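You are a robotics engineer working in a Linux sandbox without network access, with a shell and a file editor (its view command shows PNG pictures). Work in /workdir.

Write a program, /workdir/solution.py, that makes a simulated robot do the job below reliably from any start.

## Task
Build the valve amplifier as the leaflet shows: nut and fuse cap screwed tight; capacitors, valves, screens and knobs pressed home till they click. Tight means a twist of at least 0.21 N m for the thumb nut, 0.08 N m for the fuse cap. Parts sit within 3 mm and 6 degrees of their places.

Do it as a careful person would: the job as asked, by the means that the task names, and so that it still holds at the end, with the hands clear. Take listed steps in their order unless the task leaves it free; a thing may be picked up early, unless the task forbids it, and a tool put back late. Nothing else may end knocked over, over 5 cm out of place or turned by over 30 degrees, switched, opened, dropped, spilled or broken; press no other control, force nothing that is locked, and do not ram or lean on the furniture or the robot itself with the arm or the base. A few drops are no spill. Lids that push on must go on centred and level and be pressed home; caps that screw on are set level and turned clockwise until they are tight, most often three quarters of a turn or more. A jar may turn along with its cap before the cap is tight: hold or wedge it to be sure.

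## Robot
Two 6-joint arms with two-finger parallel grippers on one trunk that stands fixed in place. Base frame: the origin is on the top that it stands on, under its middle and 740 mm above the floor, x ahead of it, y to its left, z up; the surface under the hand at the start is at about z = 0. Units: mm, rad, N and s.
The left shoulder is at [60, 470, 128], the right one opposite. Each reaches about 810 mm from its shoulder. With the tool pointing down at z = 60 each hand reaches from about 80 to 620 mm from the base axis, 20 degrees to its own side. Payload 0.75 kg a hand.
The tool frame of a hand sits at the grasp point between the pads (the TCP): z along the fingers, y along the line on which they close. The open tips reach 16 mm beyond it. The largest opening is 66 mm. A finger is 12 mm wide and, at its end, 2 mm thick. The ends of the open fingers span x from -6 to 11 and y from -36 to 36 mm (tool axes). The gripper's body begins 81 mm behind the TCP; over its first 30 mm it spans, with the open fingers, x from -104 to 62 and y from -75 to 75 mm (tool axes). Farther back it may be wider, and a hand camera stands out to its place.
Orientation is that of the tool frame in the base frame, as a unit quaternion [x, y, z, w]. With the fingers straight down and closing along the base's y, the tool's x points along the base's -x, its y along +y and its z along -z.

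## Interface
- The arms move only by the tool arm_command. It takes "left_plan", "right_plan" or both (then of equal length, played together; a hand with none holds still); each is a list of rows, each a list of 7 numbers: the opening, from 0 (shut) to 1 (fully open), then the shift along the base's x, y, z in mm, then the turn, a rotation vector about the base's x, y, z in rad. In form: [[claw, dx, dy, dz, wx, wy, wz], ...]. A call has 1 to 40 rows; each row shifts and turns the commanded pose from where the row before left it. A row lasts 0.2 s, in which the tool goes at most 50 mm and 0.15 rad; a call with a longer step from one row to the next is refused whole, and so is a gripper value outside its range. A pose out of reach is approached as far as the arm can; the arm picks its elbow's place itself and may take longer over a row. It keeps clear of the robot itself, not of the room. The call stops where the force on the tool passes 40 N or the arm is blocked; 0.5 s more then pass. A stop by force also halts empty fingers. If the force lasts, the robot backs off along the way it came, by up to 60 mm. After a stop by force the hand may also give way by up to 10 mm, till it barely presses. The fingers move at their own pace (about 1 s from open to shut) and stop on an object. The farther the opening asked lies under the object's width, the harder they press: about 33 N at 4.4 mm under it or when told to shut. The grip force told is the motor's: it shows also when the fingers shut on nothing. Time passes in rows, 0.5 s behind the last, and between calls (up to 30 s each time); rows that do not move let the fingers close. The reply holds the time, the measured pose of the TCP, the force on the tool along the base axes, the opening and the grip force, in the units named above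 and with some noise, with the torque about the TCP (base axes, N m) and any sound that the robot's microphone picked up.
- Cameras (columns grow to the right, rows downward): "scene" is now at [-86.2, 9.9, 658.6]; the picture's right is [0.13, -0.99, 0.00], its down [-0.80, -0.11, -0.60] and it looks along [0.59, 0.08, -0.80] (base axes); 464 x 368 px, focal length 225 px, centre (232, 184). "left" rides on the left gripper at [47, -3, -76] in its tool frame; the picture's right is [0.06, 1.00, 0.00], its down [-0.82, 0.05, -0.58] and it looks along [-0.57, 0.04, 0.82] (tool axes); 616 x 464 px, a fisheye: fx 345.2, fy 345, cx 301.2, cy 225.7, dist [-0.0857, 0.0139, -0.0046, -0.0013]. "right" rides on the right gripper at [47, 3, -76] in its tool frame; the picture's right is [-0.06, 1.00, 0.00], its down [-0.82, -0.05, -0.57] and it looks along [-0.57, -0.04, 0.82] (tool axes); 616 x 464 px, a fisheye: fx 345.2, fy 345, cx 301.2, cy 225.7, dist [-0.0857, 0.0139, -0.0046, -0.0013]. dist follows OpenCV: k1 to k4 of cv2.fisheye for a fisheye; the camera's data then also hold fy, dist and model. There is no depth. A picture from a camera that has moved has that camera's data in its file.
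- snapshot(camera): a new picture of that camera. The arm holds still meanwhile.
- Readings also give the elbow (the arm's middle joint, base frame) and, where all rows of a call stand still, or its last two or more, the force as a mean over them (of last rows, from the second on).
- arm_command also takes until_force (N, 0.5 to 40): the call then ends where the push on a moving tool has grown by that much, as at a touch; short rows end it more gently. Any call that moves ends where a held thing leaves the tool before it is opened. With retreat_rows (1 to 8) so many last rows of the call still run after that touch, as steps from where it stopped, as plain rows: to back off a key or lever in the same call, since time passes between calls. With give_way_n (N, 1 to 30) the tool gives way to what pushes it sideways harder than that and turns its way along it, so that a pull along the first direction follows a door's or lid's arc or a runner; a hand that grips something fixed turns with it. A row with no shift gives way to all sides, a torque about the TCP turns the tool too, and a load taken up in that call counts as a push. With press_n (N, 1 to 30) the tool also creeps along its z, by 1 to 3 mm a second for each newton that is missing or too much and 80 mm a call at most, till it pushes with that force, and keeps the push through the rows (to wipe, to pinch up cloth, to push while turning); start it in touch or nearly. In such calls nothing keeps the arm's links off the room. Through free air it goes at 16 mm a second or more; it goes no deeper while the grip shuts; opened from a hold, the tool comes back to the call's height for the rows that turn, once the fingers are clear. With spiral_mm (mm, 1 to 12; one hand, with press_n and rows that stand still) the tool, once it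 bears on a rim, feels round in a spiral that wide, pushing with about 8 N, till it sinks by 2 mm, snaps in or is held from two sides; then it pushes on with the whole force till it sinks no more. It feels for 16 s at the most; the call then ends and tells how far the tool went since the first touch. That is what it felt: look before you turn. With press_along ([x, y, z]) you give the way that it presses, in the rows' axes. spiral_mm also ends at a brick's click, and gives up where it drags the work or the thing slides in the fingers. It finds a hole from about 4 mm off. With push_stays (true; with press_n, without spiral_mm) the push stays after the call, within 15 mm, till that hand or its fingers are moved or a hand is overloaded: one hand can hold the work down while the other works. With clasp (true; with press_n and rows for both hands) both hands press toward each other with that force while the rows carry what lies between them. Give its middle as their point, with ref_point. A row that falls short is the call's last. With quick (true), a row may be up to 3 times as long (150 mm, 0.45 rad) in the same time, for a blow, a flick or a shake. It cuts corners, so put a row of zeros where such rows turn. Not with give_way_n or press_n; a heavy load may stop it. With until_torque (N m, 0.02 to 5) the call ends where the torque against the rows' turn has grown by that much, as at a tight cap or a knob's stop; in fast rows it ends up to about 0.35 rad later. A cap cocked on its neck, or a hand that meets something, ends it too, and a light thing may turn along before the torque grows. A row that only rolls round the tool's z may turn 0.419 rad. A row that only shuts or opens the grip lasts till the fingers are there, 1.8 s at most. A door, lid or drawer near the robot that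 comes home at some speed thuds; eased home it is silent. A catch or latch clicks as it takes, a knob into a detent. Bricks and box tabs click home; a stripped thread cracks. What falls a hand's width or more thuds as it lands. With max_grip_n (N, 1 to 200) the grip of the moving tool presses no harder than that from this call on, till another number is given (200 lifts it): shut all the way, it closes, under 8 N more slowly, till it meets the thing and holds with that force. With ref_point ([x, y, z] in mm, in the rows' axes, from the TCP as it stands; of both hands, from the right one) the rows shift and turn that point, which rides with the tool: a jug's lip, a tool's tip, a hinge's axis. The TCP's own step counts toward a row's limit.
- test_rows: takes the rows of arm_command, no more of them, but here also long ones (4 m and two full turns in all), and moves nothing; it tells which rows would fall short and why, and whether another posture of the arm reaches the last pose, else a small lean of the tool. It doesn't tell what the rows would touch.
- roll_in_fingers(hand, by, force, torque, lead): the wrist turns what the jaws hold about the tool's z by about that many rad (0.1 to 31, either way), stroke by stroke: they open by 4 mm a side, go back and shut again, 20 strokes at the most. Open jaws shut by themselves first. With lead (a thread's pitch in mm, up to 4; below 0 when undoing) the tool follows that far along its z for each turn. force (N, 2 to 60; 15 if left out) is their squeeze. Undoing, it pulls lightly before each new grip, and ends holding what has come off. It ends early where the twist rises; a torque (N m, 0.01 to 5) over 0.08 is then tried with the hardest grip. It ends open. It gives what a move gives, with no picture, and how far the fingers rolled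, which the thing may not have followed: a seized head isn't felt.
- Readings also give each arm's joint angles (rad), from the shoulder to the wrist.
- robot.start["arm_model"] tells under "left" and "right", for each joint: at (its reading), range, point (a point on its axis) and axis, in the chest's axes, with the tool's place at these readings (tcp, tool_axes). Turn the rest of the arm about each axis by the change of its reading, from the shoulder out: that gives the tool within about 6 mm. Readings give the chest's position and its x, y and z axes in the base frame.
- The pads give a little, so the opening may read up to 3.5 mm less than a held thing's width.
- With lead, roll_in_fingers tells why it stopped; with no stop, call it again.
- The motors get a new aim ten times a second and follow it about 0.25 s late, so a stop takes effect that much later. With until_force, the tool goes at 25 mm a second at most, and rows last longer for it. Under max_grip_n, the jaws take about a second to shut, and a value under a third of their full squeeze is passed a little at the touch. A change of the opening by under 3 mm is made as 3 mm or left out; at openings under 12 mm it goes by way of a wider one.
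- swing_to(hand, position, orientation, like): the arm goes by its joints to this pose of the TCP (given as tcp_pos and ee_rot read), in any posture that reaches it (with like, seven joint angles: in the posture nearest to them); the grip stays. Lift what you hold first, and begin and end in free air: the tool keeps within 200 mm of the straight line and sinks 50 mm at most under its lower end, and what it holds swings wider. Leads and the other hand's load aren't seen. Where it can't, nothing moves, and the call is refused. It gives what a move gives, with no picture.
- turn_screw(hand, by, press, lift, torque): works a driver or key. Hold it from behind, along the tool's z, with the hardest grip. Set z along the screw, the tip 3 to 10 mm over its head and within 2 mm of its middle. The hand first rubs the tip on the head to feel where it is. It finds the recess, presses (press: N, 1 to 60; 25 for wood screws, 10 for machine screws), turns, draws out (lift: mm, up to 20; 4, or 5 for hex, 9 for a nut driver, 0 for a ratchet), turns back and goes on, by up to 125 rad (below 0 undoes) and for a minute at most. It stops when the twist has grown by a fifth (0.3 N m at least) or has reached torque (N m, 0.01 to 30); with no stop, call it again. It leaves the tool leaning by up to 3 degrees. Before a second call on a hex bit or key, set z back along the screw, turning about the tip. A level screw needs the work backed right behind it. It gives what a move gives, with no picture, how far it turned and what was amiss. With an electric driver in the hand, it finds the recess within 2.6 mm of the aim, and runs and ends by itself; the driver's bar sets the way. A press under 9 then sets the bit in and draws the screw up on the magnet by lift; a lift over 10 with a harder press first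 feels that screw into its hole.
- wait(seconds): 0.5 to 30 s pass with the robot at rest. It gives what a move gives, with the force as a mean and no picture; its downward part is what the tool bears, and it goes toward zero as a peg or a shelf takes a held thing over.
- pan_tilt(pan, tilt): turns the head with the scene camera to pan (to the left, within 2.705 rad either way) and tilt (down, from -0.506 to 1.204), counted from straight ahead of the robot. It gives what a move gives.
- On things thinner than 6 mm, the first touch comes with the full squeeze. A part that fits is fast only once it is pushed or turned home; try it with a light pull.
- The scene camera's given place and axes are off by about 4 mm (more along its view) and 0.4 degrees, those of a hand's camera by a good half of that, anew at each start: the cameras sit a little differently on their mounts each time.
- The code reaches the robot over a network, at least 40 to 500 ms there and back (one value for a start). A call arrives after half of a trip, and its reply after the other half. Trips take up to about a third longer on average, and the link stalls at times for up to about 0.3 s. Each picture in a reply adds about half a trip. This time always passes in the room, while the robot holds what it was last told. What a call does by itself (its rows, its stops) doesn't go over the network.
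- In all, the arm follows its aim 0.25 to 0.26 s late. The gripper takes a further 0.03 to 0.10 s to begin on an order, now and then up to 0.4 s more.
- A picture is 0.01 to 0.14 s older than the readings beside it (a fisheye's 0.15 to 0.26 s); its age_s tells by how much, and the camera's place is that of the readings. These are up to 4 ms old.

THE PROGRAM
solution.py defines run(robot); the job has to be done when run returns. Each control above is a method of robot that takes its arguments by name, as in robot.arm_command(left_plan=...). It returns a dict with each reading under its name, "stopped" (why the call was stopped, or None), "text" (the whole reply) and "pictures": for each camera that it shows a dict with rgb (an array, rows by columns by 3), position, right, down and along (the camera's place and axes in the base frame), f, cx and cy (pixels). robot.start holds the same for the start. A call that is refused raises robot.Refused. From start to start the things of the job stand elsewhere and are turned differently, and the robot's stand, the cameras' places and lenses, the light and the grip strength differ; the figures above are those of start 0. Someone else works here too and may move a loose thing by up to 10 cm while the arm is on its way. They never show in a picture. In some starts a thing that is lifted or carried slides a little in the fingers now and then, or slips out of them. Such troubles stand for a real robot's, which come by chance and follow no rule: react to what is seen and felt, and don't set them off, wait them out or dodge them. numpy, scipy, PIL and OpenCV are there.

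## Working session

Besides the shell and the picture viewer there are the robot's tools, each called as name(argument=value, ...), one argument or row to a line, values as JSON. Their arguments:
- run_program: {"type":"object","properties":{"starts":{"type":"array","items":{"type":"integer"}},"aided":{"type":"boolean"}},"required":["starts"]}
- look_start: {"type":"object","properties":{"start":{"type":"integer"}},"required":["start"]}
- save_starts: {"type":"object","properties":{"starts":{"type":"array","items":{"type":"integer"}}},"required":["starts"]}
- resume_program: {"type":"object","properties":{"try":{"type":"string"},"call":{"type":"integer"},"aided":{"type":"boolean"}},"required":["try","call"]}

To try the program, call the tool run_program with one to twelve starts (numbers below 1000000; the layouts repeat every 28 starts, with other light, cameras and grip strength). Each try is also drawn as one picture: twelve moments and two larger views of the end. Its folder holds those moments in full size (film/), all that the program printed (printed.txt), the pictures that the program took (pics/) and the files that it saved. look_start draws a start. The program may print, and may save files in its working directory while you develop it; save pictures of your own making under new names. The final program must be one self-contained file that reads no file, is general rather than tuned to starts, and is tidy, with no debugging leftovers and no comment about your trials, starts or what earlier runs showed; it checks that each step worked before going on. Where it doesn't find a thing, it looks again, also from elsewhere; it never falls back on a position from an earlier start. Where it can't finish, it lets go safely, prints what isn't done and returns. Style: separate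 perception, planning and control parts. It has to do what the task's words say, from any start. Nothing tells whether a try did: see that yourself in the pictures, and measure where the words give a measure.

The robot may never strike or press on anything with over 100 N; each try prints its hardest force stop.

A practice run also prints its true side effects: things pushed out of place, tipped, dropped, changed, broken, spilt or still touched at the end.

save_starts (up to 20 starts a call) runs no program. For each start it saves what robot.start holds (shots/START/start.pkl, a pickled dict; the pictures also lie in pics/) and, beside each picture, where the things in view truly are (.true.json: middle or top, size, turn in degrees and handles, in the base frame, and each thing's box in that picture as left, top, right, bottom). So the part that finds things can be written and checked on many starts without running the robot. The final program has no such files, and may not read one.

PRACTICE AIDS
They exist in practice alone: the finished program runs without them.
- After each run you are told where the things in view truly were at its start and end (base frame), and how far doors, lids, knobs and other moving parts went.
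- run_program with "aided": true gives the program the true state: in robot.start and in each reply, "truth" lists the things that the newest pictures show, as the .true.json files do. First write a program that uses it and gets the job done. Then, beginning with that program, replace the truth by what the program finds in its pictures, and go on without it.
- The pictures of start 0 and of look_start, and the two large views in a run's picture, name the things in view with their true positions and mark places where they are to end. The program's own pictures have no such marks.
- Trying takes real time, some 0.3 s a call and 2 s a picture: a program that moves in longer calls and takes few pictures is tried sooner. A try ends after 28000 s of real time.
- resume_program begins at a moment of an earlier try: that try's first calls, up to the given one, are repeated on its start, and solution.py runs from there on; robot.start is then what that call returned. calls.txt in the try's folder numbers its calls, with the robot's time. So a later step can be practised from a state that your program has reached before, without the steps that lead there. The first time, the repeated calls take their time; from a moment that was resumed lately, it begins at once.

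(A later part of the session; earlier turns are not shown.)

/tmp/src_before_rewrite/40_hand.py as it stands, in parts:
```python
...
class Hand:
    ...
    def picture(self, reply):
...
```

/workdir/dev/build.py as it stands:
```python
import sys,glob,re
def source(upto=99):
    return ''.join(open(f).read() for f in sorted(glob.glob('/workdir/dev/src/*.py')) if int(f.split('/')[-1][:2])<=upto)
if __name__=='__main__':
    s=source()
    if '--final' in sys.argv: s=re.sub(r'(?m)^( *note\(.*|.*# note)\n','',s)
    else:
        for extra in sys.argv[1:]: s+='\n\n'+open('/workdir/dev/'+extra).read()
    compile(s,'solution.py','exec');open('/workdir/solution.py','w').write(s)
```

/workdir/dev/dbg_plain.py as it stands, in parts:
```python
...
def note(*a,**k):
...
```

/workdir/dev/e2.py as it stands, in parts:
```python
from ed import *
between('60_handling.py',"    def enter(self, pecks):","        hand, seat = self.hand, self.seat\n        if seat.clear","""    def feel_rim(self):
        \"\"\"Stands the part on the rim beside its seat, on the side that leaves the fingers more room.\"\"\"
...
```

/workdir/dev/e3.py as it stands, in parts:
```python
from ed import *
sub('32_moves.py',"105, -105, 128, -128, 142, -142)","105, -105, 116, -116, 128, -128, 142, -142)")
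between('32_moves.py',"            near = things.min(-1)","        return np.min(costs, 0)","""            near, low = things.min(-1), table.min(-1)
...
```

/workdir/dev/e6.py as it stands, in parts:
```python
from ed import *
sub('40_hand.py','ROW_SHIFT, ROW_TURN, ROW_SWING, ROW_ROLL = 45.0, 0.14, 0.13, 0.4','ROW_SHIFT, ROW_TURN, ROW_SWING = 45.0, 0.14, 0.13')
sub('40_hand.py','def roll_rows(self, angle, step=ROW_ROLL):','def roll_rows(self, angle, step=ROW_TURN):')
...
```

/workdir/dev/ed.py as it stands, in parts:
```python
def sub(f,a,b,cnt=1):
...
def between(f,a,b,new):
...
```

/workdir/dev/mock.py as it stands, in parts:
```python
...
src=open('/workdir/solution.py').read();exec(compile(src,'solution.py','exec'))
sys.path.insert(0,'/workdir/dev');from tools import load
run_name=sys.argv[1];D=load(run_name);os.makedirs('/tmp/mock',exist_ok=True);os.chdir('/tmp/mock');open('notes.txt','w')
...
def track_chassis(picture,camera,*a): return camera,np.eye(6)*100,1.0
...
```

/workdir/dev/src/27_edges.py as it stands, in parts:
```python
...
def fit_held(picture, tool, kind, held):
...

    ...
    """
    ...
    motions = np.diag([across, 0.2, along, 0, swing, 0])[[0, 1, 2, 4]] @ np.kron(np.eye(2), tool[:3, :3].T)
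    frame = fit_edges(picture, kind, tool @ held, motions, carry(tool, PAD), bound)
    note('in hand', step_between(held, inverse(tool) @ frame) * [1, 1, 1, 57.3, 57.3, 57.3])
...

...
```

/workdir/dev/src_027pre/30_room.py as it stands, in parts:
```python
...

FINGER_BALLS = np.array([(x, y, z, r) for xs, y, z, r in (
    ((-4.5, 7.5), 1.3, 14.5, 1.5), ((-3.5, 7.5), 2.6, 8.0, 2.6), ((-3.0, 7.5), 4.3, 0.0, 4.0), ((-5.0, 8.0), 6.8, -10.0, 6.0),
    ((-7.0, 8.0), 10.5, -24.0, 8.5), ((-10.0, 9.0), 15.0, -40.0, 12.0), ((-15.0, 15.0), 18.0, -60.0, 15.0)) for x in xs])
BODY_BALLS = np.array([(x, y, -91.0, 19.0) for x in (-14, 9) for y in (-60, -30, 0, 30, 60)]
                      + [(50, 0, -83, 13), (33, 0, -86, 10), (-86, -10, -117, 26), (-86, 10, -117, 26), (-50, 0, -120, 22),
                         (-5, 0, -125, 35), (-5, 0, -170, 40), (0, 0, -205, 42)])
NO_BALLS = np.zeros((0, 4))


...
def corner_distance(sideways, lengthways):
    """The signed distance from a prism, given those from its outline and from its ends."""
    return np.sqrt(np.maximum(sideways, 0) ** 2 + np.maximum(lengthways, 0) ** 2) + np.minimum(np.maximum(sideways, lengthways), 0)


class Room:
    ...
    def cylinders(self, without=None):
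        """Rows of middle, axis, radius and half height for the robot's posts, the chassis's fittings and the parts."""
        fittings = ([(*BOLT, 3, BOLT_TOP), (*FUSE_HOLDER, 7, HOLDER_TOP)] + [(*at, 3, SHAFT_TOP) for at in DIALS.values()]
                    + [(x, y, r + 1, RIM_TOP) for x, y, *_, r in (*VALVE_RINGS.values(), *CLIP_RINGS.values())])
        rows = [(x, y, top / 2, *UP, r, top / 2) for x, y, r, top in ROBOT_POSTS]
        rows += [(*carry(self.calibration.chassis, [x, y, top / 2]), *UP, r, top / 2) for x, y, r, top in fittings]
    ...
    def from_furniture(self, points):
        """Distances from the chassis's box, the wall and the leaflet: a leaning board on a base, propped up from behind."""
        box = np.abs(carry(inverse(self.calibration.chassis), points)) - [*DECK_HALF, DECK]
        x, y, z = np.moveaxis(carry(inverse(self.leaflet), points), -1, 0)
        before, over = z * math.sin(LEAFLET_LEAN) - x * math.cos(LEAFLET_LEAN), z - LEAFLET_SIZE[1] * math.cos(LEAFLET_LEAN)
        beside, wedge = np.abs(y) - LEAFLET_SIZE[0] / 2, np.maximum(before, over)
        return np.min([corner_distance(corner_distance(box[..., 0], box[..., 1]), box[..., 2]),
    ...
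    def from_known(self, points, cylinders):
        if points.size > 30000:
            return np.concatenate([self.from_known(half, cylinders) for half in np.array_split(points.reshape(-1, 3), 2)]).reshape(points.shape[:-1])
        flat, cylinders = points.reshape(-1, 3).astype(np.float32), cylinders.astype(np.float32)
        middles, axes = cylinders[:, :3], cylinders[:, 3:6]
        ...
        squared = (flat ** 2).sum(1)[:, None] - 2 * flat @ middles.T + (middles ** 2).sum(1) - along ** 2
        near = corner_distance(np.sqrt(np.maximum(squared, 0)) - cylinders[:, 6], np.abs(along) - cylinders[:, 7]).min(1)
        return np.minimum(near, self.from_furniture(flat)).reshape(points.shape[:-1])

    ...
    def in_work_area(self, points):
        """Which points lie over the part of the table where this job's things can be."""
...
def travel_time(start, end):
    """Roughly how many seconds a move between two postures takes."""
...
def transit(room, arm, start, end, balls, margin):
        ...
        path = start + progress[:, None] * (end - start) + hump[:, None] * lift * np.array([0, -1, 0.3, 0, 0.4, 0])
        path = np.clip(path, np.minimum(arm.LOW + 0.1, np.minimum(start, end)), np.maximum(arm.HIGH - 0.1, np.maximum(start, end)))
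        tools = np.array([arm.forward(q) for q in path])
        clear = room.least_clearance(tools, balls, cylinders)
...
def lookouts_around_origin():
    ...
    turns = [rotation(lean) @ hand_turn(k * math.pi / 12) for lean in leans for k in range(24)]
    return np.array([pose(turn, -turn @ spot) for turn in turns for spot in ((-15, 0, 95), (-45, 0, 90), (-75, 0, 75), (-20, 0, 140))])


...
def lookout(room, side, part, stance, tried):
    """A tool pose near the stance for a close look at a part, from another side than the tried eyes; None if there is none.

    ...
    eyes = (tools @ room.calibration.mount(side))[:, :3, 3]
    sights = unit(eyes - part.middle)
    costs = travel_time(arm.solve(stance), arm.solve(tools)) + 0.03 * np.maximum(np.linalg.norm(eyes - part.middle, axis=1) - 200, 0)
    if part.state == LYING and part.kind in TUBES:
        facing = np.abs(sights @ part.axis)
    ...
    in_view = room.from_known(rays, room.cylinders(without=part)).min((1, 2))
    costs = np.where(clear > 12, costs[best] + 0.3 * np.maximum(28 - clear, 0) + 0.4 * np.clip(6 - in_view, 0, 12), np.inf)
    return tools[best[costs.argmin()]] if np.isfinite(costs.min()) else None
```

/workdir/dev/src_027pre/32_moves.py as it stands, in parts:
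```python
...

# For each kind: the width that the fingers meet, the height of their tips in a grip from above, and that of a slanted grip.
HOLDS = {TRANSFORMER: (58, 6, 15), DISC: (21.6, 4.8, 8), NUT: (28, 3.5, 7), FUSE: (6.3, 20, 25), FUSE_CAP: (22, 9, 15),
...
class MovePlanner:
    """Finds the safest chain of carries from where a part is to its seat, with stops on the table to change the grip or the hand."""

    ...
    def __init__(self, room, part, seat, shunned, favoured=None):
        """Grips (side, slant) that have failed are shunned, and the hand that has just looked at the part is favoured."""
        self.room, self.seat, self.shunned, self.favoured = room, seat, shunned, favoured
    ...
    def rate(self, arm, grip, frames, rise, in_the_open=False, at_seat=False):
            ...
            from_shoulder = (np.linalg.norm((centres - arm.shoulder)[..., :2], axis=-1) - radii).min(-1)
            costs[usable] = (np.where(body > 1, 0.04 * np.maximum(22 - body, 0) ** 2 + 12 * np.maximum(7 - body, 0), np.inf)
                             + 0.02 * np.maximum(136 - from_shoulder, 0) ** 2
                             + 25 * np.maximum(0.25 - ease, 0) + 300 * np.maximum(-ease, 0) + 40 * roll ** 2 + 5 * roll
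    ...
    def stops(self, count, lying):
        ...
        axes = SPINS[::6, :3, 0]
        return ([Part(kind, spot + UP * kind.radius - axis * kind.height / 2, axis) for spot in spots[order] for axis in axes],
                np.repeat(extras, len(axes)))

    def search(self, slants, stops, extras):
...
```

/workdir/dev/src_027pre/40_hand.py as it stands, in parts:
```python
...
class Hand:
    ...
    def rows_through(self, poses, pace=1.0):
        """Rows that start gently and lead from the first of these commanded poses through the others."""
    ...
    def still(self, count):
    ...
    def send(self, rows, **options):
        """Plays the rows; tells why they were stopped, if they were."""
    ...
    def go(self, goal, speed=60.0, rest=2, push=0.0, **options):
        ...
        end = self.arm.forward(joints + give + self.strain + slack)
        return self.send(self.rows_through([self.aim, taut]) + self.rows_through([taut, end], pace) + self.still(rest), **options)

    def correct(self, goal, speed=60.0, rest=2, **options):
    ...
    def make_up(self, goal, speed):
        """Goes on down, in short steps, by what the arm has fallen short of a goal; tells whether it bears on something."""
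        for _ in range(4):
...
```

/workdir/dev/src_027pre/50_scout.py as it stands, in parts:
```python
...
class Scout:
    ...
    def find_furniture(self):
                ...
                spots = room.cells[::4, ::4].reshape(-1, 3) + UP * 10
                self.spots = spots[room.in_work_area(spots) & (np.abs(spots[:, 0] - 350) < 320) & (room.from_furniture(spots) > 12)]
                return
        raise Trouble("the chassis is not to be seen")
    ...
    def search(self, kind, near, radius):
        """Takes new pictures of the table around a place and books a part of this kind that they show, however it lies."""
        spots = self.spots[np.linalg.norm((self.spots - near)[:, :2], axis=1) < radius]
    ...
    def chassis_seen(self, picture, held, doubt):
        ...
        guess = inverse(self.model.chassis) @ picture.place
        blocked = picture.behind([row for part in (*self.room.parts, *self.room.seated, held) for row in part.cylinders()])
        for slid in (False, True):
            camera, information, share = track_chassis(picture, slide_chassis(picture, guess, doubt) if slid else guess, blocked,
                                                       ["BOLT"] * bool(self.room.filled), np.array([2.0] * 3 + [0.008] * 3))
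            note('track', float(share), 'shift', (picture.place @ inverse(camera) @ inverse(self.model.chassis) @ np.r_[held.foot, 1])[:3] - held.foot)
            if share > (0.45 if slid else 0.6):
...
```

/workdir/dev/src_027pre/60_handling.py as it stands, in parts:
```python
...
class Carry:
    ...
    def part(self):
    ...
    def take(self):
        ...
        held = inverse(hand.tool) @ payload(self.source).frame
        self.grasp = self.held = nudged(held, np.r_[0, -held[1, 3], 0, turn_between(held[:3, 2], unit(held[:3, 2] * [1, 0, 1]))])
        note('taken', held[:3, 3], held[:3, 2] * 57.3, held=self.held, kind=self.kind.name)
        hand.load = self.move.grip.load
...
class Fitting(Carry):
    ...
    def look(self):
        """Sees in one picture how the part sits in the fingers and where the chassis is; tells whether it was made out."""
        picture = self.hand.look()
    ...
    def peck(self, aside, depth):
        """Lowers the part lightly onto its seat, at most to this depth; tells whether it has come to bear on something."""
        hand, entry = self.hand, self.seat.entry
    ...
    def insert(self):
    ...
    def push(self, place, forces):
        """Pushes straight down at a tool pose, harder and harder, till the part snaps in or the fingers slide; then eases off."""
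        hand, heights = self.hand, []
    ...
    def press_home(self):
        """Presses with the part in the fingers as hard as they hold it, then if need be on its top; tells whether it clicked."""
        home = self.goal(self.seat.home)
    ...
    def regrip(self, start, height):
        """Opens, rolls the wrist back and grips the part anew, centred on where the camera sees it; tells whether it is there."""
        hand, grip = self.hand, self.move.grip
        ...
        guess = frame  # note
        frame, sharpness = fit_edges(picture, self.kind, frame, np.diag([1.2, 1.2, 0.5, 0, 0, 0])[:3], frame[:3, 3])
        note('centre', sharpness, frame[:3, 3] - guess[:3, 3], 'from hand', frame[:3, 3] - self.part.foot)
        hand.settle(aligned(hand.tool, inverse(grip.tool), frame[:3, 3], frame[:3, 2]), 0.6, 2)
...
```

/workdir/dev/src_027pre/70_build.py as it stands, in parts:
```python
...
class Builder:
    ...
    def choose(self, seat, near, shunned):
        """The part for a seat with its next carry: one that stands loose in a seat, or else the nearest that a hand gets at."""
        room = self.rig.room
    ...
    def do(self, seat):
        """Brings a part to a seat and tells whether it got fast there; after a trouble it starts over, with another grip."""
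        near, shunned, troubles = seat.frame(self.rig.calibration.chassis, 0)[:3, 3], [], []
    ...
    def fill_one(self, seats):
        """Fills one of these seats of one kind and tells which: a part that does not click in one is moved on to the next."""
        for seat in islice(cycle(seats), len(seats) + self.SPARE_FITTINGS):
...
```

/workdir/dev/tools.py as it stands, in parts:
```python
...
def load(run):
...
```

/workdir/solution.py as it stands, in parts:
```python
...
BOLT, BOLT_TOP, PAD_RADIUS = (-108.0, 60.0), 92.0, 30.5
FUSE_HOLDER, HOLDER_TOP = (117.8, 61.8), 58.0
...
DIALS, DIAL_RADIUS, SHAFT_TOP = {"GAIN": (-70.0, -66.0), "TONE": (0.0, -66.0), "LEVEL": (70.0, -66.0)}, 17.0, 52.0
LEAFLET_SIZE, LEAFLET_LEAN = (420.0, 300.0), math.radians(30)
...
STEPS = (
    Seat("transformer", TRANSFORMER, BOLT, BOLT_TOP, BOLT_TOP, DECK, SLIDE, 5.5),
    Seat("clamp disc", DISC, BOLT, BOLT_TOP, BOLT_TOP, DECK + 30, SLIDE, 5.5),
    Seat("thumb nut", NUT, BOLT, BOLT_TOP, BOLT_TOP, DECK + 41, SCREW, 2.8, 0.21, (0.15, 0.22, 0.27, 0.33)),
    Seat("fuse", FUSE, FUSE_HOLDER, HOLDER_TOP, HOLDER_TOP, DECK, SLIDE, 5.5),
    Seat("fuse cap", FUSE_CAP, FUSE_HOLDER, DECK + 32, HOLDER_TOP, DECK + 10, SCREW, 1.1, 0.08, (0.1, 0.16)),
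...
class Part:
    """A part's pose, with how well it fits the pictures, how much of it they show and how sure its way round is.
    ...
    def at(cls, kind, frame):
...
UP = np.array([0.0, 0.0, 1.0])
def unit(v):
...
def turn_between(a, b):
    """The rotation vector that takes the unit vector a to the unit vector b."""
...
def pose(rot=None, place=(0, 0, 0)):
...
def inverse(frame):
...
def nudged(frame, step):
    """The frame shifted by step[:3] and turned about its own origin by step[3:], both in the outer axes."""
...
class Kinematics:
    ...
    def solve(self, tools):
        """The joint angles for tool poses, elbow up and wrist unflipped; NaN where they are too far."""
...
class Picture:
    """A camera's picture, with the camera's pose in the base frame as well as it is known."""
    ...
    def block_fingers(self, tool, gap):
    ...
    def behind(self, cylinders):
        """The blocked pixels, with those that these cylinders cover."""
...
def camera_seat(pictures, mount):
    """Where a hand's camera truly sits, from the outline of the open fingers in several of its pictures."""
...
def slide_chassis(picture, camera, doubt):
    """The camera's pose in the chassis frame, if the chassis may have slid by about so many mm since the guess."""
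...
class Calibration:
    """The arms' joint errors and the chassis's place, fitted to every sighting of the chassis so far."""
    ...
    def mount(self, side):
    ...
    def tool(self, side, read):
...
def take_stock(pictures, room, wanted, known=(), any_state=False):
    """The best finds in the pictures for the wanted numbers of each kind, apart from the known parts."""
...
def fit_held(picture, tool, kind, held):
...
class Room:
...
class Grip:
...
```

```bash
cd /workdir/dev; cat > /tmp/tidy2.py <<'EOF'
import sys; sys.path.insert(0,'/workdir/dev')
from ed import *
f='30_room.py'
between(f,'FINGER_BALLS = ','NO_BALLS','''FINGER_BALLS = np.array([(x, y, z, r) for xs, y, z, r in (
    ((-4.5, 7.5), 1.3, 14.5, 1.5), ((-3.5, 7.5), 2.6, 8.0, 2.6), ((-3.0, 7.5), 4.3, 0.0, 4.0),
    ((-5.0, 8.0), 6.8, -10.0, 6.0), ((-7.0, 8.0), 10.5, -24.0, 8.5), ((-10.0, 9.0), 15.0, -40.0, 12.0),
    ((-15.0, 15.0), 18.0, -60.0, 15.0)) for x in xs])
BODY_BALLS = np.array([(x, y, -91.0, 19.0) for x in (-14, 9) for y in (-60, -30, 0, 30, 60)]
                      + [(50, 0, -83, 13), (33, 0, -86, 10), (-86, -10, -117, 26), (-86, 10, -117, 26),
                         (-50, 0, -120, 22), (-5, 0, -125, 35), (-5, 0, -170, 40), (0, 0, -205, 42)])
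''')
sub(f,'''    return np.sqrt(np.maximum(sideways, 0) ** 2 + np.maximum(lengthways, 0) ** 2) + np.minimum(np.maximum(sideways, lengthways), 0)
''','''    outside = np.sqrt(np.maximum(sideways, 0) ** 2 + np.maximum(lengthways, 0) ** 2)
    return outside + np.minimum(np.maximum(sideways, lengthways), 0)
''')
sub(f,'''        fittings = ([(*BOLT, 3, BOLT_TOP), (*FUSE_HOLDER, 7, HOLDER_TOP)] + [(*at, 3, SHAFT_TOP) for at in DIALS.values()]
''','''        fittings = ([(*BOLT, 3, BOLT_TOP), (*FUSE_HOLDER, 7, HOLDER_TOP)]
                    + [(*at, 3, SHAFT_TOP) for at in DIALS.values()]
''')
sub(f,'''"""Distances from the chassis's box, the wall and the leaflet: a leaning board on a base, propped up from behind."""''',
'''"""Distances from the chassis's box, the wall and the leaflet, which is a board on a base with a prop behind."""''')
sub(f,'''        before, over = z * math.sin(LEAFLET_LEAN) - x * math.cos(LEAFLET_LEAN), z - LEAFLET_SIZE[1] * math.cos(LEAFLET_LEAN)
''','''        before = z * math.sin(LEAFLET_LEAN) - x * math.cos(LEAFLET_LEAN)
        over = z - LEAFLET_SIZE[1] * math.cos(LEAFLET_LEAN)
''')
sub(f,'''            return np.concatenate([self.from_known(half, cylinders) for half in np.array_split(points.reshape(-1, 3), 2)]).reshape(points.shape[:-1])
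''','''            halves = np.array_split(points.reshape(-1, 3), 2)
            return np.concatenate([self.from_known(half, cylinders) for half in halves]).reshape(points.shape[:-1])
''')
sub(f,'''        near = corner_distance(np.sqrt(np.maximum(squared, 0)) - cylinders[:, 6], np.abs(along) - cylinders[:, 7]).min(1)
        return np.minimum(near, self''','''        near = corner_distance(np.sqrt(np.maximum(squared, 0)) - cylinders[:, 6], np.abs(along) - cylinders[:, 7])
        return np.minimum(near.min(1), self''')
sub(f,'''np.minimum(start, end)), np.maximum(arm.HIGH''','''np.minimum(start, end)),
                       np.maximum(arm.HIGH''')
sub(f,'''    return np.array([pose(turn, -turn @ spot) for turn in turns for spot in ((-15, 0, 95), (-45, 0, 90), (-75, 0, 75), (-20, 0, 140))])
''','''    spots = ((-15, 0, 95), (-45, 0, 90), (-75, 0, 75), (-20, 0, 140))
    return np.array([pose(turn, -turn @ spot) for turn in turns for spot in spots])
''')
sub(f,'''for a close look at a part, from another side than the tried eyes; None if there is none.''','''for a close look at a part, from another side than the tried eyes, or None.''')
sub(f,'''    sights = unit(eyes - part.middle)
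    costs = travel_time(arm.solve(stance), arm.solve(tools)) + 0.03 * np.maximum(np.linalg.norm(eyes - part.middle, axis=1) - 200, 0)
''','''    sights, distances = unit(eyes - part.middle), np.linalg.norm(eyes - part.middle, axis=1)
    costs = travel_time(arm.solve(stance), arm.solve(tools)) + 0.03 * np.maximum(distances - 200, 0)
''')
sub(f,'''    costs = np.where(clear > 12, costs[best] + 0.3 * np.maximum(28 - clear, 0) + 0.4 * np.clip(6 - in_view, 0, 12), np.inf)
''','''    costs = costs[best] + 0.3 * np.maximum(28 - clear, 0) + 0.4 * np.clip(6 - in_view, 0, 12)
    costs = np.where(clear > 12, costs, np.inf)
''')
f='32_moves.py'
sub(f,'''# For each kind: the width that the fingers meet, the height of their tips in a grip from above, and that of a slanted grip.''',
'''# For each kind: the width that the fingers meet, the height of their tips from above, and the height of a slanted grip.''')
sub(f,'''"""Finds the safest chain of carries from where a part is to its seat, with stops on the table to change the grip or the hand."""''',
'''"""Finds the safest chain of carries from a part's place to its seat, with stops to change the grip or the hand."""''')
sub(f,'''"""Grips (side, slant) that have failed are shunned, and the hand that has just looked at the part is favoured."""''',
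'''"""Grips (side, slant) that have failed are shunned; the hand that has just looked at the part is favoured."""''')
sub(f,'''            costs[usable] = (np.where(body > 1, 0.04 * np.maximum(22 - body, 0) ** 2 + 12 * np.maximum(7 - body, 0), np.inf)
                             + 0.02 *''','''            cramped = 0.04 * np.maximum(22 - body, 0) ** 2 + 12 * np.maximum(7 - body, 0)
            costs[usable] = (np.where(body > 1, cramped, np.inf) + 0.02 *''')
sub(f,'''        return ([Part(kind, spot + UP * kind.radius - axis * kind.height / 2, axis) for spot in spots[order] for axis in axes],
                np.repeat(extras, len(axes)))
''','''        return ([Part(kind, spot + UP * kind.radius - axis * kind.height / 2, axis)
                 for spot in spots[order] for axis in axes], np.repeat(extras, len(axes)))
''')
f='40_hand.py'
sub(f,'''        return self.send(self.rows_through([self.aim, taut]) + self.rows_through([taut, end], pace) + self.still(rest), **options)
''','''        rows = self.rows_through([self.aim, taut]) + self.rows_through([taut, end], pace)
        return self.send(rows + self.still(rest), **options)
''')
sub(f,'''"""Goes on down, in short steps, by what the arm has fallen short of a goal; tells whether it bears on something."""''',
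'''"""Steps on down by what the arm has fallen short of a goal; tells whether it bears on something."""''')
f='50_scout.py'
sub(f,'''                self.spots = spots[room.in_work_area(spots) & (np.abs(spots[:, 0] - 350) < 320) & (room.from_furniture(spots) > 12)]
''','''                spots = spots[room.in_work_area(spots) & (np.abs(spots[:, 0] - 350) < 320)]
                self.spots = spots[room.from_furniture(spots) > 12]
''')
sub(f,'''"""Takes new pictures of the table around a place and books a part of this kind that they show, however it lies."""''',
'''"""Looks at the table around a place anew and books a part of this kind that shows there, however it lies."""''')
sub(f,'''        blocked = picture.behind([row for part in (*self.room.parts, *self.room.seated, held) for row in part.cylinders()])
        for slid in (False, True):
            camera, information, share = track_chassis(picture, slide_chassis(picture, guess, doubt) if slid else guess, blocked,
                                                       ["BOLT"] * bool(self.room.filled), np.array([2.0] * 3 + [0.008] * 3))
''','''        parts = (*self.room.parts, *self.room.seated, held)
        blocked = picture.behind([row for part in parts for row in part.cylinders()])
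        covered, spread = ["BOLT"] * bool(self.room.filled), np.array([2.0] * 3 + [0.008] * 3)
        for slid in (False, True):
            start = slide_chassis(picture, guess, doubt) if slid else guess
            camera, information, share = track_chassis(picture, start, blocked, covered, spread)
''')
f='60_handling.py'
sub(f,'''        self.grasp = self.held = nudged(held, np.r_[0, -held[1, 3], 0, turn_between(held[:3, 2], unit(held[:3, 2] * [1, 0, 1]))])
''','''        squaring = turn_between(held[:3, 2], unit(held[:3, 2] * [1, 0, 1]))
        self.grasp = self.held = nudged(held, np.r_[0, -held[1, 3], 0, squaring])
''')
sub(f,'''"""Sees in one picture how the part sits in the fingers and where the chassis is; tells whether it was made out."""''',
'''"""Sees how the part sits in the fingers and where the chassis is; tells whether that was made out."""''')
sub(f,'''"""Lowers the part lightly onto its seat, at most to this depth; tells whether it has come to bear on something."""''',
'''"""Lowers the part lightly onto its seat, at most to this depth; tells whether it bears on something."""''')
sub(f,'''"""Pushes straight down at a tool pose, harder and harder, till the part snaps in or the fingers slide; then eases off."""''',
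'''"""Pushes down at a tool pose, ever harder, till the part snaps in or the fingers slide; then eases off."""''')
sub(f,'''"""Presses with the part in the fingers as hard as they hold it, then if need be on its top; tells whether it clicked."""''',
'''"""Presses as hard as the fingers hold the part, then if need be on its top; tells whether it clicked."""''')
sub(f,'''"""Opens, rolls the wrist back and grips the part anew, centred on where the camera sees it; tells whether it is there."""''',
'''"""Opens, rolls the wrist back and grips the part anew where the camera sees it; tells whether it is there."""''')
sub(f,'frame, sharpness = fit_edges','frame = fit_edges')
sub(f,"note('centre', sharpness, ","note('centre', ")
f='70_build.py'
sub(f,'''"""The part for a seat with its next carry: one that stands loose in a seat, or else the nearest that a hand gets at."""''',
'''"""A part for a seat, with its next carry: one that stands loose in a seat, or else the nearest in reach."""''')
sub(f,'''"""Brings a part to a seat and tells whether it got fast there; after a trouble it starts over, with another grip."""''',
'''"""Brings a part to a seat and tells whether it got fast there; after a trouble it tries another grip."""''')
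sub(f,'''"""Fills one of these seats of one kind and tells which: a part that does not click in one is moved on to the next."""''',
'''"""Fills one of these like seats and tells which: a part that does not click in one is moved on to the next."""''')
EOF
python3 /tmp/tidy2.py; python3 build.py --final; python3 lint.py; grep -n "note\b\|note(" /workdir/solution.py; grep -n "fit_edges\|sharpness" dbg_plain.py mock.py
```

```text
never called run
unused refit 772 {'place'}
mock.py:50:def fit_edges(picture,kind,frame,*a): return frame,1.0
```

```bash
cd /workdir/dev; sed -i 's/def fit_edges(picture,kind,frame,\*a): return frame,1.0/def fit_edges(picture,kind,frame,*a): return frame/' mock.py; python3 build.py dbg_plain.py; (OMP_NUM_THREADS=1 timeout 560 python3 mock.py 009_start22 > /tmp/mock.txt 2>&1; tail -3 /tmp/mock.txt) ; cat t119.py; cat lib.py; cat mock.py | head -70
```

```text
The amplifier is built.
t 1568.0000000001112
# stock taking on the survey pictures of whole runs, against the truth
from lib import *
import glob
runs=[d.split('/')[-1] for d in sorted(glob.glob('/workdir/runs/%s_start*'%sys.argv[2]))][int(sys.argv[1])::2]
for run in runs:
    D,C,room,pics=session(run);n=[i for i,x in enumerate(D['log']) if x.get('parts')][0];pics=[p for p in pics if p.index<=n]
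    found=take_stock(pics,room,KIT);out=[];T=true_parts(int(run.split('start')[1]));low=[]
    for k,c in T:
        f=min([f for f in found if f.kind is k],key=lambda f:np.linalg.norm((f.middle-c)[:2]),default=None)
        if f is None or np.linalg.norm((f.middle-c)[:2])>16: out.append('MISS %s %s'%(k.name,c[:2]))
    for f in found:
        if f.fit<0.3: low.append('%s%s %.2f'%(f.kind.name,f.middle[:2].round(),f.fit))
    print(run[-3:],len(found),len(T),out,low,flush=True)
import build,pickle,json,time,sys
exec(compile(build.source(),'lib_src','exec'))
def note(*a,**k): pass
_Picture=Picture
def Picture(data,place=None,balance=1.0):
    p=_Picture(data,balance)
    if place is not None: p.place=place
    return p
from tools import sheet,load,snaps
np.set_printoptions(precision=2,suppress=True,linewidth=170)
def truth(s):
    seen={}
    for c in ['scene','left','right']:
        for t in json.load(open(f'/workdir/shots/{s%28}/pics/000_{c}.true.json'))['things']: seen[(t['name'],tuple(t['centre']))]=t
    return list(seen.values())
def given(d):
    u,_,vt=np.linalg.svd(np.array([d['right'],d['down'],d['along']]).T);return pose(u@vt,d['position'])
def session(run):
    D=load(run);C=Calibration();C.__dict__.update({k:v for k,v in D['cal'].items() if k!='arms'})
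    room=Room(C,D['leaflet'],D.get('wall',2000));pics=[]
    for i,e in enumerate(D['log']):
        if 'joints' in e:
            T=C.tool(e['side'],e['joints']);P=Picture(e['data'],T@C.mount(e['side']),e.get('balance',1.0));P.block_fingers(T,e['gap']);P.taken=e['side'],e['joints'],e['gap'];P.tag=e['tag'];P.index=i+1;P.tool=T;pics.append(P)
    return D,C,room,pics
RUNS=['008_start0','008_start12','008_start25']+['009_start%d'%s for s in (1,15,22,9,18,23,27,2,19,7)]
NAMES={'ring transformer':TRANSFORMER,'clamp disc':DISC,'fuse':FUSE_STAND,'thumb nut':NUT,'blue capacitor':CAPACITOR,'red rectifier valve':RED_VALVE,'large black valve':BLACK_VALVE,'small green valve':GREEN_VALVE,'valve screen':SCREEN,'red knob':RED_KNOB,'blue knob':BLUE_KNOB,'yellow knob':YELLOW_KNOB,'fuse cap':FUSE_CAP}
def true_parts(s): return [(NAMES[t['name']],np.array(t['centre'],float)) for t in truth(s) if t['name'] in NAMES]
"""Dry run of solution.py on a kinematic mock, to catch Python errors."""
import sys,os,pickle,random
src=open('/workdir/solution.py').read();exec(compile(src,'solution.py','exec'))
sys.path.insert(0,'/workdir/dev');from tools import load
run_name=sys.argv[1];D=load(run_name);os.makedirs('/tmp/mock',exist_ok=True);os.chdir('/tmp/mock');open('notes.txt','w')
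class Robot:
    class Refused(Exception): pass
    def __init__(s):
        s.start=pickle.load(open('/workdir/shots/%d/start.pkl'%(int(run_name.split('start')[1])%28),'rb'));s.t=0;s.arms={h:Kinematics(h) for h in SIDES}
        s.q={h:np.array(s.start[h+'_joint angles'])[[0,1,3,4,5,6]] for h in SIDES};s.aim={h:s.arms[h].forward(s.q[h]) for h in SIDES};s.gap={h:66. for h in SIDES};s.width=20;s.turned=0
    def reply(s,stopped=None,text=''):
        r=dict(t=s.t,stopped=stopped,text=text,pictures=s.start['pictures'])
        for h in SIDES: r.update({h+'_joint angles':np.insert(s.q[h],2,0).round(3),h+'_tcp_pos':s.arms[h].forward(s.q[h])[:3,3],h+'_ft_force':[0,0,0],h+'_moment':[0,0,0],h+'_finger_gap':s.gap[h]})
        return r
    def snapshot(s,camera): s.t+=.4;return s.reply()
    def pan_tilt(s,pan,tilt): return s.reply()
    def wait(s,seconds): return s.reply()
    def arm_command(s,left_plan=None,right_plan=None,**o):
        text='';s.t+=.8
        for h,pl in (('left',left_plan),('right',right_plan)):
            if pl is None: continue
            assert 1<=len(pl)<=40
            for i,r in enumerate(pl):
                r=np.array(r);assert np.isfinite(r).all() and 0<=r[0]<=1 and np.linalg.norm(r[1:4])<=50
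                w=np.linalg.norm(r[4:]);assert w<=.15 or (w<=.419 and not r[1:4].any() and np.linalg.norm(np.cross(unit(r[4:]),s.aim[h][:3,2]))<.01),r
                s.aim[h]=nudged(s.aim[h],r[1:]);s.t+=.2;q=s.arms[h].solve(s.aim[h])
                if np.isnan(q).any() or (q<Kinematics.LOW).any() or (q>Kinematics.HIGH).any(): print('out of reach',h,q);text='out of reach';continue
                tq=s.arms[h].weight_torques(*s.arms[h].chain(q));q=q+850*tq/Hand.STIFFNESS;pl_=Hand.PLAY+Hand.PLAY_PER_LOAD*np.abs(tq)*.9;s.q[h]=np.clip(s.q[h],q-pl_,q+pl_);s.gap[h]=r[0]*66 if r[0] else s.width-1
                if o.get('until_force',99)<10 and i==4: return s.reply('force',"on the row's line")
                if 'until_torque' in o:
                    s.turned+=w
                    if s.turned>30: s.aim[h]=s.arms[h].forward(s.q[h]);return s.reply('the torque grew','')
            if text or 'press_n' in o: s.aim[h]=s.arms[h].forward(s.q[h])
        return s.reply(None,text)|({'heard':'snap'} if random.random()<.3 else {})
robot=Robot();KINDS={k.name:k for k in KIT}
def survey(self):
    self.model.__dict__.update({k:v for k,v in D['cal'].items() if k!='arms'});room=self.room=self.rig.room=Room(self.model,D['leaflet'],D.get('wall',2000))
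    for hand in self.rig.hands.values(): hand.correct(hand.parking,200,0)
    room.parts=[Part(KINDS[n],f,a,fit,1,1) for n,f,a,fit,w in pickle.load(open(f'/workdir/dev/stock_{run_name}.pkl','rb'))]
    for e in D['log']:
        if 'joints' in e:
            P=Picture(e['data']);P.taken=e['side'],e['joints'],e['gap'];self.rig.place(P);room.bare|=bare_cells(P,room.cells)
    room.update_clutter();spots=room.cells[::4,::4].reshape(-1,3)+UP*10;self.spots=spots[room.in_work_area(spots)]
    for side,hand in self.rig.hands.items(): self.set_up_camera(hand)
Scout.survey=survey
def refit(picture,part,doubt,rays=500):
    if part.state!=UPSIDE_DOWN: robot.width=HOLDS[payload(part).kind][0];robot.turned=0
    return Part(part.kind,part.foot,part.axis,.8 if part.state!=UPSIDE_DOWN else 0,1,1)
def track_chassis(picture,camera,*a): return camera,np.eye(6)*100,1.0
def fit_edges(picture,kind,frame,*a): return frame
def seen_close(picture,part): return refit(picture,part,8)
if os.path.exists('/workdir/dev/mock_more.py'): exec(open('/workdir/dev/mock_more.py').read())
run(robot);print('t',robot.t)
```

```bash
cd /workdir/dev; cat > t120.py <<'EOF'
import glob,sys,numpy as np,types
from tools import load
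def mod(d):
    m=types.ModuleType(d);sys.modules[d]=m;m.note=lambda *a,**k:None
    exec(compile(''.join(open(f).read() for f in sorted(glob.glob(d+'/*.py'))),d,'exec'),m.__dict__);return m
run=sorted(glob.glob('/workdir/runs/026_start*'))[3].split('/')[-1];D=load(run);res=[]
for d in ('src_027pre','src'):
    m=mod(d);C=m.Calibration();C.__dict__.update({k:v for k,v in D['cal'].items() if k!='arms'})
    room=m.Room(C,D['leaflet'],D.get('wall',2000));pics=[];n=[i for i,x in enumerate(D['log']) if x.get('parts')][0];later=[]
    for i,e in enumerate(D['log']):
        if 'joints' in e:
            T=C.tool(e['side'],e['joints']);P=m.Picture(e['data'],e.get('balance',1.0));P.place=T@C.mount(e['side']);P.block_fingers(T,e['gap']);P.tool=T
            (pics if i<n else later).append(P)
    found=m.take_stock(pics,room,m.KIT);out=[np.r_[f.foot,f.axis,f.fit,f.way_round] for f in found]
    for P in later[:12]:
        for k in (m.NUT,m.GREEN_VALVE,m.FUSE): out.append(m.fit_held(P,P.tool,k,m.inverse(m.Grip(k,0).tool)).ravel())
        cam,info,share=m.track_chassis(P,m.inverse(C.chassis)@P.place,P.blocked,[],np.array([2.]*3+[.008]*3));out.append(np.r_[cam.ravel(),share])
    out.append(m.camera_seat(pics[:8],C.mounts['left']).ravel())
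    room.parts=found;room.bare[:]=True;room.update_clutter()
    for seat in m.STEPS[::3]:
        part=room.loose(seat.kind)[0];mv=m.MovePlanner(room,part,seat,[]).plan();out.append(np.r_[mv.take.tool.ravel(),mv.cost]);out.append(m.lookout(room,mv.side,part,mv.take.tool,[]).ravel())
    res.append(np.concatenate(out));print(d,len(found),len(res[-1]))
print(np.abs(res[0]-res[1]).max())
EOF
OMP_NUM_THREADS=1 python3 t120.py; python3 build.py --final; python3 lint.py; wc /workdir/solution.py; grep -n "open(\|pickle\|truth\|print(" /workdir/solution.py; grep -n "#" /workdir/solution.py | grep -v "====="
```

```text
never called run
unused refit 772 {'place'}
  2532  15244 128073 /workdir/solution.py
2522:            print("The amplifier is built.")
2524:            print(f"Stopped, since {trouble}. Not done: {', '.join(seat.name for seat in undone)}.")
14:# The kit and the robot (mm). The chassis frame has x from V1 to V6, y towards the back, z up from the table.
30:               (60, 470, 98, 215), (60, -470, 98, 215)]    # x, y, radius, top
221:# Geometry
370:# Perception: pictures
373:FINGER_EDGES = np.array([[[9.0, 3.4, 13.5], [16.0, 17.6, -21.0]],       # front; y counts from the gripping face
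374:                         [[7.0, -0.1, 15.7], [0.5, -0.1, 15.8]],        # tip
375:                         [[-2.5, 0.2, 12.3], [-22.0, 5.35, -45.0]]])    # back
568:# Perception: the chassis, which is also the target that the arms are calibrated on
798:# Perception: the leaflet and the wall
832:# Perception: the parts
1124:# Perception: a part's exact pose, from its edges in a close picture
1221:# Planning: clearance, paths and views
1466:# Planning: grips, and the way of a part to its seat
1469:# For each kind: the width that the fingers meet, the height of their tips from above, and the height of a slanted grip.
1672:# Control: one hand
1684:    STIFFNESS = np.array([43.0, 265.0, 227.0, 78.0, 37.0, 10.4]) * 1000    # N mm per rad
1685:    BEARING = 7.0    # N; more than friction feigns
1933:# Control: looking around
2107:# Control: handling one part
2447:# The job
src_027pre:1238: RuntimeWarning: overflow encountered in multiply
Traceback (most recent call last):
  File "/workdir/dev/t120.py", line 21, in <module>
    part=room.loose(seat.kind)[0];mv=m.MovePlanner(room,part,seat,[]).plan();out.append(np.r_[mv.take.tool.ravel(),mv.cost]);out.append(m.lookout(room,mv.side,part,mv.take.tool,[]).ravel())
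                                                                                              ^^^^^^^
AttributeError: 'NoneType' object has no attribute 'take'
```

```bash
cd /workdir/dev; sed -i 's/room.bare\[:\]=True;/room.bare|=np.any([m.bare_cells(p,room.cells) for p in pics],0);/' t120.py; OMP_NUM_THREADS=1 python3 t120.py; cp -r src src_027
```

```text
src_027pre 19 1179
src 19 1179
0.0
```

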